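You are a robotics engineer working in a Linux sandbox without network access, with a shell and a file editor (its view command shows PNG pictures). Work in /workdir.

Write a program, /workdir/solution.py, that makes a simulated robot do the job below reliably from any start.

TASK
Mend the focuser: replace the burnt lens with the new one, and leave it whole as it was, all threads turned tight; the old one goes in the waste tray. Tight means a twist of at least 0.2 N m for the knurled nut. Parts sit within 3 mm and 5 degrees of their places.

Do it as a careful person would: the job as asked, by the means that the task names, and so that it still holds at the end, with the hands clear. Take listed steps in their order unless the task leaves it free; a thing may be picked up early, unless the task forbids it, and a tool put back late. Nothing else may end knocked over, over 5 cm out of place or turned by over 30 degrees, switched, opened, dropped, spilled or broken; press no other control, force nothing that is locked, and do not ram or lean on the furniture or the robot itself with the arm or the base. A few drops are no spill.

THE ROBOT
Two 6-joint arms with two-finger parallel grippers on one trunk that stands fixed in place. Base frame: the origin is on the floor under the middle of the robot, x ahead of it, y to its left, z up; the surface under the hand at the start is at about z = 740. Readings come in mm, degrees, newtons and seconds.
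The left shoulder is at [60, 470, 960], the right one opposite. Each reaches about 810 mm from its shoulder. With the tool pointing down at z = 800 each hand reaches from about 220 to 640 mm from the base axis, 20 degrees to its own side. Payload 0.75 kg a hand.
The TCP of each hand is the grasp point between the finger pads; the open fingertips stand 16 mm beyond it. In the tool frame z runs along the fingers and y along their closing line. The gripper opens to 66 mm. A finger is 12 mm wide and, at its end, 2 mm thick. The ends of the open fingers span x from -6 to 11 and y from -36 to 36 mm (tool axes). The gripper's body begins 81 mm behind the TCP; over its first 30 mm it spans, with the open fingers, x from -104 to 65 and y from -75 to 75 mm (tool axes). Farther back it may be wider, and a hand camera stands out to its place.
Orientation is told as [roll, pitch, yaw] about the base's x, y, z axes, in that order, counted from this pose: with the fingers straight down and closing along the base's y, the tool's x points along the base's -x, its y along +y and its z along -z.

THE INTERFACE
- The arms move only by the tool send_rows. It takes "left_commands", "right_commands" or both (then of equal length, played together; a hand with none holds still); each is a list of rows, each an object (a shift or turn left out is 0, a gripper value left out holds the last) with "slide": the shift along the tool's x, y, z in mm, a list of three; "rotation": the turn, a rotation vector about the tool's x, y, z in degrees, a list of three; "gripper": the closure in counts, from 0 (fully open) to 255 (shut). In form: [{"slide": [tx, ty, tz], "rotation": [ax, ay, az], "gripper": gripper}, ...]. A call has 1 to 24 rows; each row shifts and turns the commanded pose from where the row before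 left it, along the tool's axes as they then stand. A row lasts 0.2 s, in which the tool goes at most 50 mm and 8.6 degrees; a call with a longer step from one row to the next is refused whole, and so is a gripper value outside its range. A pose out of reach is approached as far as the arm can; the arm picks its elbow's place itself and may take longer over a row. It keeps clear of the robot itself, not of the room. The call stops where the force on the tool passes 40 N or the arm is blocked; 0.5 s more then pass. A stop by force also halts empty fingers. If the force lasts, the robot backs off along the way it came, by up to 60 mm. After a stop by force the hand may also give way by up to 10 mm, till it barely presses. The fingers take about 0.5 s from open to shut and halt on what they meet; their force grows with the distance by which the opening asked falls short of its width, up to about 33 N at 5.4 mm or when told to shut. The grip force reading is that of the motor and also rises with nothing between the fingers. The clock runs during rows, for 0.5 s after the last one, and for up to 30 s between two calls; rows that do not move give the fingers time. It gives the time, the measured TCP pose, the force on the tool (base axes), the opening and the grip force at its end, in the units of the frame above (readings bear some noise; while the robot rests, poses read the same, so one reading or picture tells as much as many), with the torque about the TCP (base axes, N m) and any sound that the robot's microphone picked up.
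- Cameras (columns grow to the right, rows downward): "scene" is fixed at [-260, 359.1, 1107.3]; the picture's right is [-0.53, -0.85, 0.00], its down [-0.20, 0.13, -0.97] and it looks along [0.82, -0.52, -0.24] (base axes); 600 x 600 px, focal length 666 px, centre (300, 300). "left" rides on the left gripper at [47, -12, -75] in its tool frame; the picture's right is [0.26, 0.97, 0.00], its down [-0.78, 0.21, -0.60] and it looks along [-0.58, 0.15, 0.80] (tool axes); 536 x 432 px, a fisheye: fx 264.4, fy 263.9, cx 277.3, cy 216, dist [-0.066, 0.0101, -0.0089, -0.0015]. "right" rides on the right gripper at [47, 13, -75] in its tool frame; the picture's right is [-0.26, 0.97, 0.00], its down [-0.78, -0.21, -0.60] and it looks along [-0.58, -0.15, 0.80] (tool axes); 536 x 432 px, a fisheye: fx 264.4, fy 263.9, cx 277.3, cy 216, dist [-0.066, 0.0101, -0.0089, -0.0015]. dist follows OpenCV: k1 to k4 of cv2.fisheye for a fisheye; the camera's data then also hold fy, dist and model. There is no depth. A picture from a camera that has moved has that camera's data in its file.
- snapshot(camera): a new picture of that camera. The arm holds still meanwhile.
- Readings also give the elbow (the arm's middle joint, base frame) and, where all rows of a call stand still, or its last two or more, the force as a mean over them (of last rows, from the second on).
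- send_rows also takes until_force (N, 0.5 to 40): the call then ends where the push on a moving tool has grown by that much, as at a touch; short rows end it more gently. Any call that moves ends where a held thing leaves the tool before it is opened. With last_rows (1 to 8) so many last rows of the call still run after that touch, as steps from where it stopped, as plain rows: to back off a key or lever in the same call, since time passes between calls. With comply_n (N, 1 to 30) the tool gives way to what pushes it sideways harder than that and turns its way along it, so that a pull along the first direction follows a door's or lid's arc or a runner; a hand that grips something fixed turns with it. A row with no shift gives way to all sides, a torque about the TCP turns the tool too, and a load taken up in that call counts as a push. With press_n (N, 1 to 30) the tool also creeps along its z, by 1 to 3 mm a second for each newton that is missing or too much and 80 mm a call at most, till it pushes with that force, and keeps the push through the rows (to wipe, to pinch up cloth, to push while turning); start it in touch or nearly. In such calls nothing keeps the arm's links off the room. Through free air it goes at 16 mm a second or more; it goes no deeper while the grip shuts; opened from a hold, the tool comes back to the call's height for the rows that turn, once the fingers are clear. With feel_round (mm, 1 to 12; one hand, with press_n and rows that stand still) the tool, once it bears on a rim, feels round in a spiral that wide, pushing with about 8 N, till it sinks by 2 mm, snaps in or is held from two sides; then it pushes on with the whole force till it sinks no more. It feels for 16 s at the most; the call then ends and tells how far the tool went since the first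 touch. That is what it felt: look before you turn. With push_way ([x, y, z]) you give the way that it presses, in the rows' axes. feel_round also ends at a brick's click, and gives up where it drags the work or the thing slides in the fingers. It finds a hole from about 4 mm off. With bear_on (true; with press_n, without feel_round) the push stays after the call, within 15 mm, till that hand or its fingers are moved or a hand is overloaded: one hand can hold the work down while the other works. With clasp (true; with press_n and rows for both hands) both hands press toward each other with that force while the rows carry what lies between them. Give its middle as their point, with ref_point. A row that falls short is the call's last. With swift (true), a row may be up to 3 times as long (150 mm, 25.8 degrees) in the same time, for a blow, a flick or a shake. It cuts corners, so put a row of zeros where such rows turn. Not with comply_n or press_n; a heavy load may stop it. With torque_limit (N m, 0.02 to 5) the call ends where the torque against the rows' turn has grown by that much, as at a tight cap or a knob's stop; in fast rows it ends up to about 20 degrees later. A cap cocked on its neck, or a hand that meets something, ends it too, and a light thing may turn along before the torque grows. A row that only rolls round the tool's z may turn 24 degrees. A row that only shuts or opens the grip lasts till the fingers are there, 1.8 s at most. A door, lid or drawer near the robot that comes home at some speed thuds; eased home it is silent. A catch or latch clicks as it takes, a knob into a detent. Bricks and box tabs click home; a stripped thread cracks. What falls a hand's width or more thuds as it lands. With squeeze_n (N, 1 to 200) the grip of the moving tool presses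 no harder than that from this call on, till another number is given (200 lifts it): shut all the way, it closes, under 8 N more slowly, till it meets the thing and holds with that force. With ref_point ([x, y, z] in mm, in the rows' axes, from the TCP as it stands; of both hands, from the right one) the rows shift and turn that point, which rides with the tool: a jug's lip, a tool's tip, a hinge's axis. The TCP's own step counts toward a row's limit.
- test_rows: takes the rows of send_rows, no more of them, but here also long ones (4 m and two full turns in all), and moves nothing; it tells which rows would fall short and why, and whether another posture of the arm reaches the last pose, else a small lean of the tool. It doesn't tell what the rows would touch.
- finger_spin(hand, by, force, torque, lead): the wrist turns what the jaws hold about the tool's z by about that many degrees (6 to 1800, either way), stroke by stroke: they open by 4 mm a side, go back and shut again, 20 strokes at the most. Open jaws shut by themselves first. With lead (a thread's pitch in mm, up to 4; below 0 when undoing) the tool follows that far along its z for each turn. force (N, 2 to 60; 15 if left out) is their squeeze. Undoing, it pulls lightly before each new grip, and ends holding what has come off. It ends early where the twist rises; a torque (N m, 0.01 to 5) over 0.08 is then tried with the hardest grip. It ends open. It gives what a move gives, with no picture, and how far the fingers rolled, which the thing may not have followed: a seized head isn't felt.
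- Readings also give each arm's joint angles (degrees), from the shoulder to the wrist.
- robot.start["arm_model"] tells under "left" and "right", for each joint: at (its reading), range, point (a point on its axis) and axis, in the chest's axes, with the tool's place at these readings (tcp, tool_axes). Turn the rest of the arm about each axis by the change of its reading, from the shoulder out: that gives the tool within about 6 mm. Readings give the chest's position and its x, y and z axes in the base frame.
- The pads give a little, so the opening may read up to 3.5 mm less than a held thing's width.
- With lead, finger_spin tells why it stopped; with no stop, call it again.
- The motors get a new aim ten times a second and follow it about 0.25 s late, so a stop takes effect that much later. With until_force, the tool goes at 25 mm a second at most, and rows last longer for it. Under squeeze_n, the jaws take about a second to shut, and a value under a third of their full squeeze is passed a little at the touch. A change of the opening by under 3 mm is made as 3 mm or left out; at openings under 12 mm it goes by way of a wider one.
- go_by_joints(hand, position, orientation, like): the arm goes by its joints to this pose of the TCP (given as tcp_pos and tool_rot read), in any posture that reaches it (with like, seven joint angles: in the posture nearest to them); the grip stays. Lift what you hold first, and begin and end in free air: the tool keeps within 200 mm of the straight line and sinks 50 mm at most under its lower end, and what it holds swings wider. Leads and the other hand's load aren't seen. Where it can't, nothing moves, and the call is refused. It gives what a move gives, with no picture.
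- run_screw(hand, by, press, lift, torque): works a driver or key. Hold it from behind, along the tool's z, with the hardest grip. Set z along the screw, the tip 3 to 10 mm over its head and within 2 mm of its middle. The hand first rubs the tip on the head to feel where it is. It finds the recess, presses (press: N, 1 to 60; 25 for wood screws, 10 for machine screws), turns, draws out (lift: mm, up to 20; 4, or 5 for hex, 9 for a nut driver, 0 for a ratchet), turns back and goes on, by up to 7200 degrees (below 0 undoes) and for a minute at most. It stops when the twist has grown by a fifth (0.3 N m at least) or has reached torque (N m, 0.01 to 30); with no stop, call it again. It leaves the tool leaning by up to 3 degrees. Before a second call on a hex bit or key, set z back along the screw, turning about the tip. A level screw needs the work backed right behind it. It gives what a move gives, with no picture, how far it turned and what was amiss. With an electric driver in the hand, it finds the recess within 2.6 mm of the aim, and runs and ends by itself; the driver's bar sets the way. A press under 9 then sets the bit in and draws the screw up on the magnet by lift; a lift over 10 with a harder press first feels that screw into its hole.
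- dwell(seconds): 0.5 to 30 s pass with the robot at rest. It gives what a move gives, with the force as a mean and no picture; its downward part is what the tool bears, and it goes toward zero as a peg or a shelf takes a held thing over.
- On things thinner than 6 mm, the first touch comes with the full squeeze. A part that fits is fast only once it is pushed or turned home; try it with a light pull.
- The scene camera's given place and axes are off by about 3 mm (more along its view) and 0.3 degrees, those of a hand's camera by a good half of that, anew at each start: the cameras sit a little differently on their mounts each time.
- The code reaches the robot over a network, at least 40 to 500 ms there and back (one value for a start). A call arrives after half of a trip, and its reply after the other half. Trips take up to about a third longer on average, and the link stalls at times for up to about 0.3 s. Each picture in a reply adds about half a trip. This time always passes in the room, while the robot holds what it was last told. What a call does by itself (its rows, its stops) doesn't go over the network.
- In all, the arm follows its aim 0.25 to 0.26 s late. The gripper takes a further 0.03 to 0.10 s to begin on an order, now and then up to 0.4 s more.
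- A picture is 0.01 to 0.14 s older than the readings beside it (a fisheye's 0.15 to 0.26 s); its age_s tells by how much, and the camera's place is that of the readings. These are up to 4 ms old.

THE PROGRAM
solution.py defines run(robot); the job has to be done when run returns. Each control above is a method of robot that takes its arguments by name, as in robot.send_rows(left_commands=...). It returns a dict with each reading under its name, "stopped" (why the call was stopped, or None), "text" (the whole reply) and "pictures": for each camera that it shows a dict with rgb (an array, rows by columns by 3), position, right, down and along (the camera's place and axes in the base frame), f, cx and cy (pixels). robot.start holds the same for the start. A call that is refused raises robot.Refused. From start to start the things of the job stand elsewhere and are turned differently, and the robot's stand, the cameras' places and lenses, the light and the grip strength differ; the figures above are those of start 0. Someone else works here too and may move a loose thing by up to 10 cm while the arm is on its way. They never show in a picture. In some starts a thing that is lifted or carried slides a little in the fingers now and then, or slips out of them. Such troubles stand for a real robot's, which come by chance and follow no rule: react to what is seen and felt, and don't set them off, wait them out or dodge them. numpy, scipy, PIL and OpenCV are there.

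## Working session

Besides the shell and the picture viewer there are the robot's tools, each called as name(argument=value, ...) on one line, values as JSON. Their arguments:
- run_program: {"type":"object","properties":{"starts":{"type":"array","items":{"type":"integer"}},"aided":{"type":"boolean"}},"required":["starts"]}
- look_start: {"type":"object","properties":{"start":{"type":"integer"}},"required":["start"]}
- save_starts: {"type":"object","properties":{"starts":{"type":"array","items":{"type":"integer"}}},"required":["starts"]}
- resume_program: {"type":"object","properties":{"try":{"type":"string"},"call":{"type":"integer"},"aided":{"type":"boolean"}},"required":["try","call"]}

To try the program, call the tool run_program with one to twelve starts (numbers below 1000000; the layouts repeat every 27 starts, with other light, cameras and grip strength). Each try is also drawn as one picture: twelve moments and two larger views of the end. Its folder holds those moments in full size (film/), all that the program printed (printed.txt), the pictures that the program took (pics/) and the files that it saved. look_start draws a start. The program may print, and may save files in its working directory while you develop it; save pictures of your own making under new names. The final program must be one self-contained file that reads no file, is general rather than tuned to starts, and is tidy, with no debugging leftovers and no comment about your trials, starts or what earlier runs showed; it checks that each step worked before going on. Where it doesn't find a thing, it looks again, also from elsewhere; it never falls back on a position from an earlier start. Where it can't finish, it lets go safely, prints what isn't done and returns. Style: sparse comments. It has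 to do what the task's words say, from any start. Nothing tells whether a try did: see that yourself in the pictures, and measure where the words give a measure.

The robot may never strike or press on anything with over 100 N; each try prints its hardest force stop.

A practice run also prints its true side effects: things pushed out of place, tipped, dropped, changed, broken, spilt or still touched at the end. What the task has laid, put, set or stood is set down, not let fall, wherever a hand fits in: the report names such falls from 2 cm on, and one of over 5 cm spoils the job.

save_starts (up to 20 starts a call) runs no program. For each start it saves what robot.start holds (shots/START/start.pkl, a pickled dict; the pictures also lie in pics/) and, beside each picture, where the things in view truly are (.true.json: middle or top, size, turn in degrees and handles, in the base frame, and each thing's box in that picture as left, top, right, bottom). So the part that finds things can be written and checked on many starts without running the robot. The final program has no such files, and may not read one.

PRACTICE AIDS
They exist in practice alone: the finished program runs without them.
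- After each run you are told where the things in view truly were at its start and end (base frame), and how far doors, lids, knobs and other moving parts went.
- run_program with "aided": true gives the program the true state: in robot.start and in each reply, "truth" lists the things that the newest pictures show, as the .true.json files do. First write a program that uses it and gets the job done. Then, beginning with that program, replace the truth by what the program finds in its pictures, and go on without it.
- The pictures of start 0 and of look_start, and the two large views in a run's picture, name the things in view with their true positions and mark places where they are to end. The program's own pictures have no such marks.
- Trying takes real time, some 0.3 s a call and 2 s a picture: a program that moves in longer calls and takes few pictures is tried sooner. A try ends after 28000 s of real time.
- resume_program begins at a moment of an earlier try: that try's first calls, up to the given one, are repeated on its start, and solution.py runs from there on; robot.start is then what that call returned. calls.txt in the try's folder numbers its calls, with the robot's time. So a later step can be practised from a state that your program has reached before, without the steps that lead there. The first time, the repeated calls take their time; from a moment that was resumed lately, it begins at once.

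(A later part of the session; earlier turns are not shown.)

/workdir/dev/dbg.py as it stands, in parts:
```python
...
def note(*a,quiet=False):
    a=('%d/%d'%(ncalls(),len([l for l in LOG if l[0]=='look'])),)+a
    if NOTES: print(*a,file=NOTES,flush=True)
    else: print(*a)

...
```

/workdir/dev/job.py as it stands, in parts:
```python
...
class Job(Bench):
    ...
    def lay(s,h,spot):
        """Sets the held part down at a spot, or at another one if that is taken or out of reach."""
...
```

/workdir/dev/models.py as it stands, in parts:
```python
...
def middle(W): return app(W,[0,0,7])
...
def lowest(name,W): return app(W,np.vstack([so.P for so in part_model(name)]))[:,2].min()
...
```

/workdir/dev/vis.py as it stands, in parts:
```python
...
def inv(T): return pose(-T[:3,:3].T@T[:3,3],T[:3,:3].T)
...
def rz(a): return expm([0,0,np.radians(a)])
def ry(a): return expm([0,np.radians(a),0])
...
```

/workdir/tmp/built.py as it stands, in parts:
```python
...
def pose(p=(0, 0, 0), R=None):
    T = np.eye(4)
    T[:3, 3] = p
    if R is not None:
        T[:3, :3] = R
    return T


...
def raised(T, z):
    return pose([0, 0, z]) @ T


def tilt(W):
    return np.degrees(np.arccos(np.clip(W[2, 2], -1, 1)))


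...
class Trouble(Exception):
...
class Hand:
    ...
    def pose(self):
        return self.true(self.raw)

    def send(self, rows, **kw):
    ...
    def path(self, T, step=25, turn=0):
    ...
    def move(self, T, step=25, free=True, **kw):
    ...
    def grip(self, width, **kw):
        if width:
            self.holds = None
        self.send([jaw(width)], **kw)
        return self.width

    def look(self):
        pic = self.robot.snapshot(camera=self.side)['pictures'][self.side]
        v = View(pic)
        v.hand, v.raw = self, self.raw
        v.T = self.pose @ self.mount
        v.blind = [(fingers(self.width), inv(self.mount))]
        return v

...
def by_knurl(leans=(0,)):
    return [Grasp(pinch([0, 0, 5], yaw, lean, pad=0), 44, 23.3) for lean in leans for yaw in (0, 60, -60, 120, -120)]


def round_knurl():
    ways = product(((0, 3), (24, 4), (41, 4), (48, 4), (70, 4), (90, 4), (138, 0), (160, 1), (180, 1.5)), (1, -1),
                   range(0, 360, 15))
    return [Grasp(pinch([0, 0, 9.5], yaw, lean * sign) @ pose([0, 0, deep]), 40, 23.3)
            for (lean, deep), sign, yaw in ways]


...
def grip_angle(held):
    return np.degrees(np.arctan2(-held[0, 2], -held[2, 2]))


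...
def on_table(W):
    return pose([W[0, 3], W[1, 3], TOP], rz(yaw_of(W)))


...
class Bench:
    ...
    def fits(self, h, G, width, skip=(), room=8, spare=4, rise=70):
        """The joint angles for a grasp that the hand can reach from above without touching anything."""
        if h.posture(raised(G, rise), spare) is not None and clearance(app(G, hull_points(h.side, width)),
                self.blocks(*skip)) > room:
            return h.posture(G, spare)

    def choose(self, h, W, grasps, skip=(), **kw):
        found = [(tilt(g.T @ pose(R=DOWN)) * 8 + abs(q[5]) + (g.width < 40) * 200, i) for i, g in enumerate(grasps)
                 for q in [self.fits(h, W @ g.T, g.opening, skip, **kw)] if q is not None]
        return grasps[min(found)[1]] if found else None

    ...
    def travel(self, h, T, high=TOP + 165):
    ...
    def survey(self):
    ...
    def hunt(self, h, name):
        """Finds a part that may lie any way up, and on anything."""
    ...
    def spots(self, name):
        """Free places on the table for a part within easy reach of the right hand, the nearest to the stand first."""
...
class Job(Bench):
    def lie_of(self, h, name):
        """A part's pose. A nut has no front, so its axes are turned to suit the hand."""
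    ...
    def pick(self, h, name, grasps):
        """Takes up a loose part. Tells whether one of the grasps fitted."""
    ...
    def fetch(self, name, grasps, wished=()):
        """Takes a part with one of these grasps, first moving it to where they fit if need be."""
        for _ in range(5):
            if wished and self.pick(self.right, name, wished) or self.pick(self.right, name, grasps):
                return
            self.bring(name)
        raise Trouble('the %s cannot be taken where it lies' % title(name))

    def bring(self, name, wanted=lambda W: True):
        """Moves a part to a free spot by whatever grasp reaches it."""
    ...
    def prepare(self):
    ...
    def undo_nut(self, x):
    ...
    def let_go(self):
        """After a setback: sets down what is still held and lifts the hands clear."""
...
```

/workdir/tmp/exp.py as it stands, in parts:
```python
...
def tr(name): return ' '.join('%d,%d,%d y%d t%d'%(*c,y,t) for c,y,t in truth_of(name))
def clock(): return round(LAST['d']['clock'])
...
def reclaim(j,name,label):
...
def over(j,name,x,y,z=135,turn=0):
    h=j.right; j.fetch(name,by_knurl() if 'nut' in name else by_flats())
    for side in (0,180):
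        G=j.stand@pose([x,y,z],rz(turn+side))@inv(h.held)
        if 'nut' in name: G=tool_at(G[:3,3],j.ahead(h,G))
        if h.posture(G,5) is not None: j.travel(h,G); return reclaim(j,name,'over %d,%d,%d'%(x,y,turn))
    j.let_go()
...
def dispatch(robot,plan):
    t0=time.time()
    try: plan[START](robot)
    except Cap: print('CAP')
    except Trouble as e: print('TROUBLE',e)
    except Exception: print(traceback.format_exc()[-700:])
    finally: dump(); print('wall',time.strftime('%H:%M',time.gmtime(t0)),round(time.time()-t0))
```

```bash
cd /workdir; sed -n 330,560p dev/job.py
```

```text
            P=app(W,patch(26,26,4) if 'nut' in name else patch(62,36,4))
            seen,bare=Sight(s.overlook(s.right,W,190),s.things()).bare(P[:,None]); taken=(seen&~bare).ravel()
            note('spot',name,W[:2,3],round(yaw_of(W)),'seen',round(seen.mean(),2),'taken',round(taken.mean(),2))  #dbg
            if taken.mean()<.04: return W
            s.free[cell(P[taken])]=False

class Job(Bench):
    def lie_of(s,h,name):
        """A part's pose. A nut has no front, so its axes are turned to suit the hand."""
        W=s.loose[name]
        if 'nut' in name:
            z=W[:3,2]; y=np.cross([0,0,1],z) if slope(W)>5 else rz(s.ahead(h,W))[:,1]
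            s.loose[name]=pose(W[:3,3],ortho(np.array([np.cross(unit(y),z),unit(y),z]).T))
        return s.loose[name]
    def pick(s,h,name,grasps):
        """Takes up a loose part. Tells whether one of the grasps fitted."""
        nut='nut' in name
        for _ in range(6):
            W=s.lie_of(h,name); g=s.choose(h,W,grasps,(name,),room=2,spare=0)
            if g is None: return False
            h.grip(g.opening); s.travel(h,raised(W@g.T,65))
            if not s.confirm(h,name,30): continue
            h.move(raised(s.loose[name]@g.T,22),step=12,still=2)
            if not s.confirm(h,name,10): continue
            G=s.loose[name]@g.T; h.move(raised(G,9),step=6); h.settle(raised(G,8),.7 if nut else 1.2,3,1)
            shallow=35<g.width<40
            if h.lower(raised(G,-6*shallow),2 if shallow else 3) and shallow: h.relax()
            if nut: h.settle(pose(np.r_[G[:2,3],h.pose[2,3]],G[:3,:3]),1.2,4,1.5,2)
            if h.error(G)[0][2]>-5 and abs(h.grip(0)-g.width)<3.5:
                note('picked',name,h.error(G)[0],h.width)  #dbg
                h.holds,h.held=name,inv(h.pose)@s.loose.pop(name)
                h.move(raised(h.pose,30),step=8,still=2); s.in_hand(h,h.look())
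                return True
            note('missed',name,h.error(G)[0],h.width)  #dbg
            h.grip(g.opening); h.move(raised(h.pose,40))
        raise Trouble('the %s could not be picked up'%title(name))
    def put(s,h,W):
        """Sets the held part down, unless it meets something on the way. Tells whether it did."""
        name=h.holds; s.travel(h,s.within(h,raised(W@inv(h.held),45),600)); s.in_hand(h,h.look())
        G=W@inv(h.held); h.move(raised(G,12),step=8); h.lower(raised(G,-12))
        if h.error(G)[0][2]<-4: h.lower(raised(G,-12),short=4)
        note('put',name,h.error(G)[0],h.force)  #dbg
        if h.error(G)[0][2]<-9:
            h.move(raised(G,60),step=12); return False
        s.loose[name]=level(raised(h.pose@h.held,h.error(G)[0][2])); h.relax(); h.grip(h.width+12); h.move(raised(h.pose,45),step=12)
        return True
    def lay(s,h,spot):
        """Sets the held part down at a spot, or at another one if that is taken or out of reach."""
        name=h.holds; nut='nut' in name
        def way(W):
            if nut: W=pose(W[:3,3],rz(yaw_of(W)+yaw_of(h.pose@h.held)-tool_yaw(h.pose)))
            ways=[W@pose(R=rz(side)) for side in range(0,360,60 if nut else 180)]
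            rolls=[(abs(q[5]),i) for i,W in enumerate(ways) for q in [s.fits(h,W@inv(h.held),62,(name,),3,0,45)] if q is not None]
            return ways[min(rolls)[1]] if rolls else None
        for attempt in range(3):
            places=chain([spot] if spot is not None and not attempt else [],s.spots(name))
            W=next((W for W in map(way,places) if W is not None),None)
            if W is None: break
            if s.put(h,W): return
            s.free[cell(app(W,patch(20,20,3)))]=False
        raise Trouble('the %s could not be set down'%title(name))
    def usable(s,h,name,W,grasps):
        near=lambda G:np.linalg.norm(app(raised(G,60),[0,0,-200])-h.shoulder)<592
        return [g for g in grasps if near(W@g.T) and s.fits(h,W@g.T,min(62,g.opening),(name,),3,2,60) is not None]
    def fetch(s,name,grasps,wished=()):
        """Takes a part with one of these grasps, first moving it to where they fit if need be."""
        for _ in range(5):
            if wished and s.pick(s.right,name,wished) or s.pick(s.right,name,grasps): return
            s.bring(name)
        raise Trouble('the %s cannot be taken where it lies'%title(name))
    def bring(s,name,wanted=lambda W:True):
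        """Moves a part to a free spot by whatever grasp reaches it."""
        h=s.right; here=s.lie_of(h,name); hull=hull_points(h.side,60)
        def lands(g): return abs(grip_angle(inv(g.T)))<=43 or app(landing(name,inv(g.T),np.eye(4))[0],hull)[:,2].min()>0
        g=s.choose(h,here,list(filter(lands,any_grasp(name,here))),(name,),room=2,spare=0)
        if g is None: raise Trouble('the %s cannot be gripped where it lies'%title(name))
        if abs(grip_angle(inv(g.T)))>43: return s.turn_over(h,name,g)
        W=s.room_for(name,lambda W:wanted(W) and any(s.fits(h,W@pose(R=rz(side))@g.T,g.opening,(name,),6,4) is not None for side in (0,180)))
        if s.pick(h,name,[g]): s.lay(h,W)
    def turn_over(s,h,name,g):
        """Takes a part that lies the wrong way up, and sets it down turned as far as one grasp allows."""
        def way(spot):
            for W in (spot,spot@pose(R=rz(180))):
                poses=landing(name,inv(g.T),W); hull=np.vstack([app(G,hull_points(h.side,66)) for G in poses])
                if all(s.fits(h,G,60,(name,),7,3,45) is not None for G in poses[::7]) and s.free[cell(hull[hull[:,2]<TOP+130])].mean()>.97:
                    if abs(grip_angle(inv(g.T)))<145 or 'nut' in name or s.fits(h,pinch(W[:3,3]+[0,0,6],yaw_of(W),42),66,(name,),7,3) is not None: return W
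        spot=s.spot(name,lambda W:way(W) is not None)
        if spot is None: raise Trouble('there is no room to turn the %s over'%title(name))
        spot=way(spot)
        if not s.pick(h,name,[g]): return
        poses=landing(name,h.held,spot); s.travel(h,raised(poses[0],40)); h.move(raised(poses[0],10),step=8); h.lower(raised(poses[0],-10))
        note('landed',h.error(poses[0])[0],h.force,round(grip_angle(h.held)),truth_of(name))  #dbg
        for G in poses[1:]:
            h.move(raised(G,-3),step=5,free=False)
            note('  swivel',h.error(G)[0],h.force,h.width,truth_of(name))  #dbg
        s.loose[name]=spot; h.relax(); h.grip(h.width+12); h.move(raised(h.pose,50),step=12); s.hunt(h,name)
    def tray_places(s,like):
        ways=sorted(product((0,-12,12,-24,24),(0,-20,20,-38,38)),key=lambda w:abs(w[0])+.6*abs(w[1]))
        lie=pose([0,0,4]) if like[2,2]>0 else pose([0,0,20])@FLIP
        return [s.tray@pose([x,0,0],rz(side+turn))@lie for x,turn in ways for side in (0,180)]
    def tray_plan(s,W,offered=by_flats(LEANS)):
        """A hand and the grasps with which it can carry the burnt lens from W into the tray."""
        for h in (s.right,s.left):
            if max(s.reach(h,s.tray[:3,3]),s.reach(h,W[:3,3]))>740: continue
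            at_start=s.usable(h,'burnt',W,offered)
            for T in s.tray_places(W) if at_start else ():
                grasps=s.usable(h,'burnt',T,at_start)
                if grasps: return h,grasps
    def in_tray(s,h):
        I=Sight(s.see_tray(h)).at(app(s.tray,patch(85,50,3)+[0,0,16])[:,None])[:,0]
        share=((I[:,0]<100)&(I[:,1]<25)&(I[:,3]>.9)).mean()
        note('in tray',round(share,2))  #dbg
        return share>.11
    def into_tray(s,h):
        for _ in range(5):
            g=inv(h.held); T=next((T for T in s.tray_places(h.pose@h.held) if s.fits(h,T@g,h.width+12,('burnt',),1.5,0,50) is not None),None)
            if T is None: break
            s.travel(h,s.within(h,raised(T@g,70),600)); v=h.look(); s.in_hand(h,v); W=s.tray
            for span in (30,0): W,score=locate(v,tray_model(),W,[6,6,2,.01,.01,.03],span,top=2,hidden=[(part_model('burnt'),h.pose@h.held)],name='tray')
            if score<.5: s.see_tray(h)
            elif gap(W,s.tray)>7: s.tray=on_table(W)
            elif s.put(h,T): return
        raise Trouble('the burnt lens could not be put in the waste tray')
    def discard(s):
        def planned():
            W=s.loose['burnt']
            return s.tray_plan(W) or s.tray_plan(W,[g for g in any_grasp('burnt',W) if not 35<g.width<40])
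        for _ in range(6):
            if 'burnt' not in s.loose: return
            W=s.loose['burnt']
            if np.all(np.abs(app(inv(s.tray),W[:3,3])[:2])<[85,50]) and middle(W)[2]<TOP+20 and slope(W)<10:
                h=min((s.right,s.left),key=lambda h:s.reach(h,s.tray[:3,3]))
                if s.in_tray(h): del s.loose['burnt']; return
                s.hunt(h,'burnt')
            plan=planned()
            if plan is None: s.bring('burnt',s.tray_plan); continue
            h=plan[0]
            if not h.aligned: s.align(h)
            s.see_tray(h); plan=planned()
            if plan and plan[0] is h and s.pick(h,'burnt',plan[1]): s.into_tray(h)
        raise Trouble('the burnt lens could not be put in the waste tray')

    def workable(s,W,spare=0):
        """The right hand reaches both nuts, and the patch of table that both hands reach is left free."""
        return s.reach(s.right,app(W,[[46,0,0],[-46,0,0]])).max()<566-spare and gap(W,pose([310,0,0]))>148+spare
    def holds_for(s,h,*goals):
        """The best grip on the top plate for sliding the stand through the goals, and how awkward it is."""
        cost=lambda lean,tip:abs(lean)+2.5*abs(tip)
        for lean,tip in sorted(product(LEANS,(0,8,-8,16,-16)),key=lambda o:cost(*o)):
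            grips=[pinch([4*np.sign(lean)*c,0,SEAT['white']-9+abs(lean)/8],90-90*c,lean,tip) for c in (1,-1)]
            grips=[g for g in grips if all(h.posture(raised(W@g,z),3) is not None for W in (s.stand,*goals) for z in (52,0))]
            if grips: return cost(lean,tip),min(grips,key=lambda g:abs(h.posture(s.stand@g)[5]))
    def hold_stand(s,h,g):
        if not h.aligned: s.align(h)
        for _ in range(3):
            h.grip(66); s.visit_stand(h,pose([0,0,56])@g)
            h.move(raised(s.stand@g,27),step=12,still=2); s.see_stand(h.look()); h.settle(raised(s.stand@g,25),2,4,1.5,2)
            if h.lower(s.stand@g,4) and h.error(s.stand@g)[0][2]<-7: continue
            h.settle(s.stand@g,1.5,2.5,1,3)
            if abs(h.grip(0)-48)<4.5: return
        raise Trouble('the stand could not be gripped')
    def release_stand(s,h,W):
        h.relax(); h.relax(); s.stand=W; h.grip(66); h.move(raised(h.pose,27),step=10,still=0); h.move(s.within(h,raised(h.pose,30),605),step=10,still=2)
    def slide_stand(s,goal,near=8):
        for attempt in range(5):
            if gap(goal,s.stand)<near+3*attempt and abs(wrap(yaw_of(goal)-yaw_of(s.stand)))<6+2*attempt: return
            options=[(found[0]+12*(h is s.left),i,h,found[1]) for i,h in enumerate((s.right,s.left)) for found in [s.holds_for(h,goal)] if found]
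            if not options: raise Trouble('the stand is out of reach')
            _,_,h,g=min(options); s.hold_stand(h,g)
            held=inv(h.pose)@s.stand; h.haul(goal@inv(on_table(s.stand))@h.pose)
            note('hauled',h.side,h.force,h.width)  #dbg
            s.release_stand(h,h.pose@held if tilt(s.stand)>1.5 else on_table(h.pose@held))
            s.visit_stand(h,pose([0,0,54])@g)
            note('stand at',s.stand[:3,3],yaw_of(s.stand),'goal',goal[:2,3],yaw_of(goal))  #dbg
        raise Trouble('the stand does not slide to where it should')
    def way_is_clear(s,goal,towed=None):
        blocks=s.blocks('stand',towed)[:-1]; body=patch(85,60); F=on_table(s.stand); turn=wrap(yaw_of(goal)-yaw_of(F))
        if towed: body=np.vstack([body,app(inv(F)@on_table(s.loose[towed]),ring(OUT,0))])
        path=[app(pose(F[:3,3]+u*(goal[:3,3]-F[:3,3]),rz(yaw_of(F)+u*turn)),body+[0,0,5]) for u in (0,.25,.5,.75,1)]
        room=[clearance(P,blocks) for P in path]
        return s.free[cell(np.vstack(path))].mean()>.98 and min(room)>min(room[0]-1,12) and room[-1]>12
    def working_place(s):
        moves=sorted(product(range(-160,101,10),range(-220,61,10),(0,12,-12)),key=lambda m:np.hypot(m[0],m[1])+1.5*abs(m[2]))
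        goals=(pose([x,y,0])@on_table(s.stand)@pose(R=rz(turn)) for x,y,turn in moves)
        return next((W for W in goals if s.workable(W,18) and s.way_is_clear(W)),None)
    def draw_stand_near(s):
        if s.workable(s.stand): return
        goal=s.working_place()
        if goal is None: s.bring('lens',lambda W:gap(W,s.stand)>260); goal=s.working_place()
        if goal is None: raise Trouble('there is no room to draw the stand within reach')
        s.slide_stand(goal,14); s.calibrate()
    def ways_off(s,resting):
        """Slides that take the base off the lens, with their costs. A foot that crosses the lens would drag it."""
        F=on_table(s.stand); L=on_table(s.loose['lens'])
        for d in (F[:3,:3]@rz(turn)[:,0] for turn in range(0,360,10)):
            far=next(far for far in range(10,400,5) if leeway(pose(d*far)@F,L)>24)
            rubs=sum(clearance(app(F,FEET)+d*u,part_blocks('lens',L))<12 for u in range(0,far,5))
            yield far+resting*rubs*(5+10*abs(d@F[:3,0])),d*far
    def plan_off(s,resting):
        """Where the slide off the lens begins, the slide, the stand's pose at its start, and the grip for it."""
        F=on_table(s.stand); h=s.right
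        berth=h.shoulder+(s.home[:3,3]-h.shoulder)*min(1,465/s.reach(h,s.home[:3,3]))
        def cost(way):
            move,(length,shift)=way; astray=gap(pose([*move,0]+shift)@F,pose(berth))
            return length+(.15+resting)*np.hypot(*move)+.4*astray+3*max(0,astray-120)
        for move,(_,shift) in sorted(product(product(range(-120,121,30),repeat=2),s.ways_off(resting)),key=cost):
            start=pose([*move,0])@F; d=unit(shift)
            if not all(s.way_is_clear(W,'lens') for W in (start,pose(shift)@start)[not any(move):]): continue
            tipped=tipped_up(start,d,24*resting); found=s.holds_for(h,start,pose(shift+20*d)@tipped)
            if found: return start,shift,tipped,found[1]
        raise Trouble('there is no room to draw the stand off the new lens')
    def pinned(s): return clearance(app(on_table(s.stand),FEET),part_blocks('lens',on_table(s.loose['lens'])))<8
    def draw_off(s):
        """Slides the stand off the lens: tipped up if it rests on it, else after a wedged lens has had time to ease."""
        h=s.right; resting=tilt(s.stand)>3.8; start,shift,tipped,g=s.plan_off(resting); F=on_table(s.stand)
        pinned=s.pinned()
        note('draw off',(start-F)[:2,3],shift,shift@F[:3,:3],'resting',resting,'pinned',pinned)  #dbg
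        s.hold_stand(h,g); held=inv(h.pose)@s.stand; h.haul(start@inv(F)@h.pose)
        if resting:
            h.haul(pose(unit(shift)*8)@tipped@inv(held),step=3,lift=10)
            note('tipped',h.force,h.width,rel())  #dbg
            h.haul(pose(shift)@tipped@inv(held),lift=10)
            note('hauled',h.force,h.width,rel())  #dbg
            h.move(on_table(h.pose@held)@inv(held),step=4,free=False)
        else:
            h.relax()
            note('moved',h.force,h.width,rel())  #dbg
            if pinned: h.bide(60)
            h.haul(pose(shift)@h.pose)
        note('hauled',h.force,h.width,rel())  #dbg
        s.release_stand(h,on_table(h.pose@held))
```

```bash
cd /workdir; sed -n 560,780p dev/job.py; sed -n 70,100p dev/seek.py
```

```text
        s.release_stand(h,on_table(h.pose@held))
    def pry(s,seconds):
        """Leans the stand toward the wedged lens, so that its weight levers the lens loose."""
        h=s.right; F=on_table(s.stand); way=F[:3,1]*np.sign((inv(F)@s.loose['lens'])[1,3]); tipped=tipped_up(F,way,16)
        found=s.holds_for(h,tipped,pose(way*seconds/10)@tipped)
        if not found: return
        s.hold_stand(h,found[1]); held=inv(h.pose)@s.stand
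        for t in range(0,seconds,30):
            h.haul(pose(way*t/10)@tipped@inv(held),step=3,near=2); h.bide(30)
        h.give_way(); s.release_stand(h,on_table(h.pose@held))
    def review(s):
        """Finds the stand, which may lean, and the lens beside it, both in one picture."""
        h=s.right
        for turn,back in ((0,10),(-80,30),(80,30),(0,70)):
            v=s.overlook(h,s.loose['lens'],190,turn,back); s.views=[v]
            W,score=locate(v,s.stand_solids(),s.stand,[30,30,15,.1,.1,.15],40,top=2,name='stand')
            if score>.6:
                s.stand=W
                if s.spy('lens',[v]): s.chart([v]); return
        s.find_stand(); s.calibrate(); s.find_part(h,'lens',s.views)
    def free_lens(s):
        """Frees the new lens where it lies under the stand's base, for as long as it keeps giving way."""
        room=lambda:leeway(s.stand,s.loose['lens']); track=[]
        if room()>-2 and tilt(s.stand)<2: return
        for turn in range(24):
            s.mark(s.loose['lens'],75,40); track.append(inv(on_table(s.stand))@s.loose['lens'])
            if turn>4 and gap(track[-1],track[-5])<7: break
            if turn%2 and s.pinned(): s.pry(150)
            else: s.draw_off()
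            s.review()
            print(turn,I((inv(on_table(s.stand))@s.loose['lens'])[:2,3]),round(room()),round(tilt(s.stand),1),rel(),LAST['d']['clock'],flush=True)  #dbg
            if room()>4:
                s.calibrate(); s.find_part(s.right,'lens',s.views[::-1])
                if room()>0 and tilt(s.stand)<2: return
        raise Hopeless('the new lens is wedged in the base of the stand and does not come free')
    def prepare(s):
        s.free_lens(); s.draw_stand_near()
        relay=next(filter(s.tray_plan,s.spots('burnt')),None)
        if relay is not None: s.kept=[('burnt',relay)]
        if s.choose(s.right,s.loose['lens'],by_flats(),('lens',)) is None: s.bring('lens')

    def nut_pose(s,x,rise): return s.stand@pose([46*x,0,100+rise])
    def over_nut(s,h,x,roll):
        yaw=s.ahead(h,s.nut_pose(x,0))-roll
        return pinch([46*x,0,145],yaw-yaw_of(s.stand),pad=0)
    def take_nut(s,h,x):
        """Sees how high the nut stands and shuts the fingers on it, with the wrist's axis through it."""
        v=h.look()
        if not s.see_stand(v): raise Trouble('the stand is lost from sight')
        N,score=locate(v,nut_model(hole=s.nuts[x]>2),s.nut_pose(x,s.nuts[x]),[.4,.4,1.5,1e-4,1e-4,1e-4],name='nut')
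        s.nuts[x]=float(np.clip((inv(s.stand)@N)[2,3]-100,0,9))
        G=pinch(app(N,[0,0,max(5,8.5-s.nuts[x])]),tool_yaw(h.pose),pad=0); h.settle(G,.45,1.5,.7)
        e=h.error(G)[0]  #dbg
        h.grip(0)
        note('  take',e,h.width,'rise',round(s.nuts[x],1),round(score,2),[t[0][2] for t in truth('nut')],quiet=True)  #dbg
        return abs(h.width-23.2)<2.5
    def regrip(s,h,x,roll):
        for _ in range(3):
            h.grip(34); h.roll(roll,last=[{},{}],torque_limit=.15)
            if s.take_nut(h,x): return
        raise Trouble('a nut could not be gripped')
    def reach_nut(s,h,x,roll):
        h.grip(36); s.visit_stand(h,s.over_nut(h,x,roll))
        h.move(pinch(app(s.nut_pose(x,s.nuts[x]),[0,0,12]),tool_yaw(h.pose),pad=0),step=10)
    def room_for(s,name,wanted=None):
        W=s.spot(name,wanted) if wanted else None
        if W is None: W=s.spot(name)
        if W is None and s.kept: s.kept=[]; W=s.spot(name)
        if W is None: raise Trouble('there is no room on the table for the '+title(name))
        return W
    def undo_nut(s,x):
        if x not in s.nuts: return
        h=s.right; name='nut %d'%x; spot=s.room_for(name); s.reach_nut(h,x,160); turned=s.nuts[x]*288
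        for _ in range(16):
            s.regrip(h,x,160); seen=s.nuts[x]; start=h.roll_angle()
            h.roll(-160); turned+=start-h.roll_angle(); s.nuts[x]=min(7.6,seen+1.1)
            if turned<2400 or seen<5.5: continue
            P=h.pose; h.held=inv(P)@s.nut_pose(x,7.5); h.move(raised(P,14),step=4,free=False)
            note('nut lift',h.pose[:3,3]-P[:3,3],h.force,h.width)  #dbg
            if h.pose[2,3]-P[2,3]>7 and h.width>20:
                del s.nuts[x]; h.holds=name; h.move(raised(P,35))
                return s.lay(h,spot)
            h.grip(34); h.move(P,step=4)
        raise Trouble('a nut does not come off')
    def slip_on(s,h,seat,depth):
        """Brings the held part's holes over the posts and lowers it till the posts are depth deep in them."""
        solids=part_model(h.holds); seat=seat.copy(); seat[2,3]=POST
        s.travel(h,raised(s.stand@seat@inv(h.held),25))
        s.in_hand(h,h.look()); h.move(raised(s.stand@seat@inv(h.held),8),step=6,still=2)
        for dx,dy in [(0,0)]*3+[(1.2*np.cos(a),1.2*np.sin(a)) for a in np.arange(9)*2.4]:
            v=h.look(); s.in_hand(h,v)
            s.see_stand(v,0,(1,1,.5,.002,.002,.008),[(solids,h.pose@h.held)])
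            G=pose([dx,dy,0])@s.stand@seat@inv(h.held); h.settle(raised(G,4),.4,2,.5)
            e=h.error(G)  #dbg
            h.lower(raised(G,-depth-2),2.5,2.,.3); sunk=h.error(G)[0][2]
            note('slip on',h.holds,*e,'sunk',round(sunk,1),h.error(G)[0][:2],h.force,h.held[:3,3])  #dbg
            if sunk>depth-2.5: return
            h.move(raised(G,7),step=4,still=2)
        raise Trouble('the %s does not go onto the posts'%title(h.holds))
    def do_nut(s,x):
        h=s.right; name='nut %d'%x
        if x in s.tight: return
        if x in s.nuts: s.reach_nut(h,x,-160)
        else:
            h.grip(36); over=s.over_nut(h,x,-160); s.visit_stand(h,over)
            s.fetch(name,by_knurl())
            s.slip_on(h,pose([46*x,0,0],rz(yaw_of(over@h.held))),6)
            s.nuts[x]=7.5; h.holds=None; h.roll(160); s.nuts[x]=7.
        needed=.325
        for _ in range(18):
            s.regrip(h,x,-160); seen=s.nuts[x]; start=h.roll_angle()
            d=h.roll(160,rate=23.5 if seen>2 else 14,torque_limit=.2); turned=h.roll_angle()-start
            s.nuts[x]=max(0,seen-turned/288); note('  turned',round(turned),h.torque,quiet=not d['stopped'])  #dbg
            if s.nuts[x]<1.5 and (d['stopped'] or seen<.3):
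                if s.tighten(h)>needed: break
                needed=max(needed-.015,.28)
        else: raise Trouble('a nut does not turn tight')
        h.grip(36); h.move(raised(h.pose,40)); s.nuts[x]=0; s.tight.add(x)
    def tighten(s,h):
        """Turns on in small steps. Gives the highest twist read, of which about 0.06 N m is the wrist's own friction."""
        twist=[0]
        while len(twist)<16 and h.roll_angle()<165 and np.mean(twist[-2:])<.34:
            h.send([dict(rotation=[0,0,3]),{},{}]); twist.append(h.torque[2])
        note('tighten',np.array(twist),round(h.roll_angle()))  #dbg
        return np.convolve(twist,[.5,.5]).max()

    def plate_grasp(s,kind):
        g=s.choose(s.right,s.stand@pose([0,0,SEAT[kind]]),by_flats(),('stand',),spare=0)
        if g is None: raise Trouble('the stand is out of reach')
        return g.T
    def take_off(s,kind,wanted=None):
        if kind not in s.stack: return
        h=s.right; spot=s.room_for(kind,wanted); seat=pose([0,0,SEAT[kind]]); g=s.plate_grasp(kind)
        for _ in range(3):
            h.grip(66); s.visit_stand(h,pose([0,0,135])@g)
            h.move(raised(s.stand@seat@g,8),step=12,still=2); s.see_stand(h.look())
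            G=s.stand@seat@g; h.settle(G,.5,1.5,.6)
            if abs(h.grip(0)-47.5)<3: break
        else: raise Trouble('the %s could not be gripped'%title(kind))
        P=h.pose; h.holds,h.held=kind,inv(P)@s.stand@seat; s.stack.remove(kind)
        for z in np.arange(14,POST-SEAT[kind]+22,14):
            h.move(raised(P,z),step=5,still=0)
            note('  lift',h.pose[:3,3]-P[:3,3],h.force,quiet=True)  #dbg
        if h.pose[2,3]-P[2,3]<POST-SEAT[kind]+3: raise Trouble('the %s sticks on the posts'%title(kind))
        s.lay(h,spot)
    def put_on(s,kind):
        if kind in s.stack: return
        h=s.right; seat=pose([0,0,SEAT[kind]]); g=s.plate_grasp(kind)
        h.grip(66); s.visit_stand(h,pose([0,0,150])@g); s.visit_stand(h,pose([0,0,120])@g)
        s.fetch(kind,by_flats(),[Grasp(g,66,47.5)])
        seat=seat@pose(R=rz(180*round(yaw_of(g@h.held)/180)))
        s.slip_on(h,seat,9); G=s.stand@seat@inv(h.held)
        for sway in (3,4,5,6,7,8,4,6,8,10):
            G[:2,3]=h.pose[:2,3]; h.lower(raised(G,-8),3,2.5,.15)
            note('seated',kind,sway,*h.error(G),h.force)  #dbg
            if h.error(G)[0][2]>-3.5: break
            h.rock(sway)
        else: raise Trouble('the %s does not slide down to its seat'%title(kind))
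        h.relax(); h.grip(62); s.stack.append(kind); h.move(pose([0,0,135-SEAT[kind]])@G,step=12)

    def mend(s):
        if not s.free.any(): s.survey()
        if 'burnt' in s.stack:
            if len(s.nuts)==2: s.prepare()
            for x in (-1,1): s.undo_nut(x)
            s.take_off('white'); s.take_off('red'); s.take_off('burnt',s.tray_plan)
        for kind in ('lens','red','white'): s.put_on(kind)
        for x in (-1,1): s.do_nut(x)
        s.discard()
        s.slide_stand(s.home,15)
        s.park(s.right); s.park(s.left)
    def let_go(s):
        """After a setback: sets down what is still held and lifts the hands clear."""
        for h in (s.right,s.left):
            if h.holds and h.width<8:
                s.lost=h,h.holds; s.loose[h.holds]=on_table(h.pose@h.held); h.holds=None
            if not h.holds: h.grip(max(h.width+12,36))
            if h.pose[2,3]<TOP+160: h.move(s.within(h,raised(h.pose,TOP+165-h.pose[2,3])),step=10)
            if h.holds: s.lay(h,None)
    def reclaim(s,h,name):
        """Finds a part that has slipped, and lays it on the table unless it fell where it belongs."""
        h.grip(66); W=s.loose[name]
        if name=='burnt' and gap(W,s.tray)<150 and s.in_tray(h): del s.loose[name]; return
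        s.hunt(h,name)
        if name in SEAT and gap(s.loose[name],s.stand)<4 and tilt(s.loose[name])<5 and -7<s.loose[name][2,3]-TOP-SEAT[name]<4:
            if abs(wrap(yaw_of(s.loose[name])-yaw_of(s.stand),180))<5: s.stack.append(name); del s.loose[name]; return
        for _ in range(6):
            W=s.loose[name]
            if upright(W) or name=='burnt' and (len(s.tight)==2 or slope(W)<5 and W[2,3]<TOP+21): return
            s.bring(name)
        raise Trouble('the %s could not be laid right way up'%title(name))
    def recover(s):
        s.let_go()
        if s.lost: s.reclaim(*s.lost); s.lost=None
    def undone(s):
        steps={'the burnt lens is not taken out':'burnt' in s.stack,'the burnt lens is not in the waste tray':'burnt' in s.stack or 'burnt' in s.loose or 'burnt' in (s.right.holds,s.left.holds)}
        steps.update({'the %s is not on the posts'%title(kind):kind not in s.stack for kind in ('lens','red','white')})
        steps['the nuts are not both tight']=len(s.tight)<2 and ('burnt' not in s.stack or s.nuts!={-1:0,1:0})
        steps['the stand is not back in its place']=s.home is not None and gap(s.stand,s.home)>30
        return [step for step,left in steps.items() if left]
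    def give_up(s):
        """Leaves things as safely and tidily as it can."""
        steps=[s.let_go]
        if s.home is not None and len(s.nuts)==2: steps.append(lambda:s.slide_stand(s.home,15))
        for step in steps+[s.let_go,lambda:s.park(s.right),lambda:s.park(s.left)]:
            try: step()
            except (Trouble,s.robot.Refused) as error: print('While tidying up:',error)

def run(robot):
    job=Job(robot); patience=16; trouble=None
    while patience>0:
        try:
            if trouble: job.recover()
            job.mend(); print('The focuser is mended.')
            return
        except (Trouble,robot.Refused) as error:
            trouble=error; patience-={Dropped:1,Hopeless:patience}.get(type(error),2); print('Setback:',error)
            note('TROUBLE',error)  #dbg
    job.give_up(); print('Not done:','; '.join(job.undone() or [str(trouble)]))
    """Which of the opponent colours belong to a part. A dark plate is told by its glass."""
    light,red,yellow=np.moveaxis(I[...,:3],-1,0)
    if name=='red': return (red>45)&(yellow<.8*red)
    if name=='white': return (light>214)&(np.abs(yellow)<25)|(red>50)&(yellow>.8*red)
    return (yellow>(20 if name=='burnt' else 40))&(red<.8*yellow)
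def stray(v,name,things,P):
    """For each point, 1 where a view shows the part's colour unexplained, -1 where it shows another, else 0."""
    sight=Sight(v); uv=np.stack(np.meshgrid(np.arange(.5,v.w,2),np.arange(.5,v.h,2)),-1); size=uv.shape[:2]
    depth,col,_=cast([(S,sight.C@W) for S,W in things],v.rays(uv.reshape(-1,2)))
    known=cv2.dilate(coloured(name,col@OPPONENT).reshape(size).astype(np.uint8),np.ones((5,5)))
    Q=app(sight.C,P); i,j=np.clip(v.project(Q)//2,0,np.array(size[::-1])-1).astype(int).T; I=sight.at(P.reshape(len(P)//100,100,3)).reshape(-1,4)
    open_view=(I[:,3]>.9)&(np.linalg.norm(Q,axis=1)<depth.reshape(size)[j,i]+3)
    return open_view*np.where(coloured(name,I),1-known[j,i].astype(int),-1)
def postures(name,mid):
    """Ways in which a part may lie with its middle at a point."""
    if 'nut' in name: lies=[np.eye(3),ry(180)]+[rz(yaw)@ry(tip) for tip in (45,90) for yaw in range(0,360,45)]
    else:
        leans=[(0,0),(25,0),(-25,0),(0,15),(0,-15),(60,0),(-60,0),(0,35),(0,-35)]
        lies=[rz(yaw)@ry(tip)@expm([np.radians(roll+side),0,0]) for yaw in range(0,180,12) for roll,tip in leans for side in (0,180)]
    return [pose(mid,R)@pose([0,0,-8]) for R in lies]
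def gap(A,B): return np.linalg.norm(A[:2,3]-B[:2,3])
def area(x0,x1,y0,y1,step=6): return np.array(list(product(np.arange(x0,x1,step),np.arange(y0,y1,step))),float)
def right_way(v,W):
    """The pose of a flat-lying nut seen from near by: its upper face is plain, the other one has a collar."""
    sight=v.T[:3,3]-middle(W); over=W@pose([0,0,14])@FLIP
    if slope(W)>5 or np.linalg.norm(sight)>150 or unit(sight)[2]<.55: return W
    up,down=(W,over) if W[2,2]>0 else (over,W)
    face=np.array([ring(circle(r),14) for r in np.arange(6,10.6,.5)])
    light=v.sample(v.project(app(inv(v.T)@up,face))).sum(-1)
    note('    rough',round(np.abs(np.diff(light,axis=0)).sum(0).mean()/light.mean(),2),round(unit(sight)[2],2),truth_of('nut'))  #dbg
    return down if np.abs(np.diff(light,axis=0)).sum(0).mean()>.3*light.mean() else up
```

```bash
cd /workdir; grep -n "def mount" -A3 dev/models.py; grep -n "^def [a-z_]*(s[,)]" dev/*.py
cat >> tmp/exp.py <<'E'
def tip_nut(j,name,grip,target):
    h=j.right; W=j.lie_of(h,name)
    grasps=[g for g in round_knurl() if abs(abs(grip_angle(inv(g.T)))-grip)<1 and (W@g.T)[2,2]<-.6 and abs((W@g.T)[2,1])<.2]
    if not j.pick(h,name,grasps):
        j.bring(name,lambda W:j.choose(h,W,grasps,(name,)) is not None)
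        if not j.pick(h,name,grasps): raise Trouble('no staging grasp')
    for W in j.spots(name):
        for side,lean in product((0,180,90,-90),(42,-42)):
            G=pose(R=W[:3,:3]@rz(side)@DOWN@ry(lean)); P=G@h.held; G=pose(W[:3,3]-np.r_[middle(P)[:2],lowest(name,P)-2])@G
            if abs(tilt(P)-target)<12 and j.fits(h,G,60,(name,),4,3,45) is not None:
                j.travel(h,raised(G,40),TOP+130); h.move(G,step=8); return
    raise Trouble('no staging place')
def nut_case(robot,cases,limit=520):
    j=Job(robot); j.survey(); j.prepare(); j.kept=[]; j.undo_nut(1); name='nut 1'; h=j.right
    for c in cases:
        if clock()>limit: break
        note('CASE',c)
        try:
            if c=='side': tip_nut(j,name,48,90); reclaim(j,name,'side')
            elif c=='over':
                tip_nut(j,name,48,90); j.loose[name]=on_table(h.pose@h.held); h.grip(h.width+14); h.move(raised(h.pose,50),step=12); j.hunt(h,name)
                print('staged',tr(name),round(tilt(j.loose[name]))); tip_nut(j,name,138,180); reclaim(j,name,'upside down')
            else: over(j,name,*c)
            j.fetch(name,by_knurl()); h.look(); h.send([{}]); print('   fetched',tr(name),clock()); j.lay(h,None)
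        except Trouble as e: print('case',c,'failed:',e); j.let_go()
E
cat > solution.py <<'E'
import sys;sys.path[:0]=['/workdir/dev','/workdir/tmp']
from exp import *
plan={n:job.run for n in (14,12,18,20)}
plan.update({2:lambda r:nut_case(r,['over','side']),4:lambda r:nut_case(r,['over','over']),6:lambda r:nut_case(r,['over',(0,45)]),7:lambda r:nut_case(r,['side',(70,30),(0,-45)]),
 8:lambda r:nut_case(r,[(0,42),(-66,-30),'over']),10:lambda r:nut_case(r,[(58,8),(0,90),(20,-40)]),11:lambda r:nut_case(r,[(0,-90,180),(40,-90,180),(0,100,180)]),19:lambda r:nut_case(r,[(25,42),'over'])})
def run(robot): dispatch(robot,plan)
E
```

```text
3:def mount(s):
4-    if s=='right': return pose([47.2,12.6,-76],MR)
5-    return pose([47.2,-12.6,-76],np.diag([1,-1,1])@MR@np.diag([-1,1,1]))
6-DARK=(50,50,50)
dev/models.py:3:def mount(s):
```

```bash
cd /workdir; sed -i '3s/def mount(s)/def mount(side)/;4s/if s==/if side==/' dev/models.py; sed -n 3,5p dev/models.py; python3 -c "
import sys;sys.path[:0]=['/workdir/dev','/workdir/tmp']
from exp import *"
```

```text
def mount(side):
    if side=='right': return pose([47.2,12.6,-76],MR)
    return pose([47.2,-12.6,-76],np.diag([1,-1,1])@MR@np.diag([-1,1,1]))
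```

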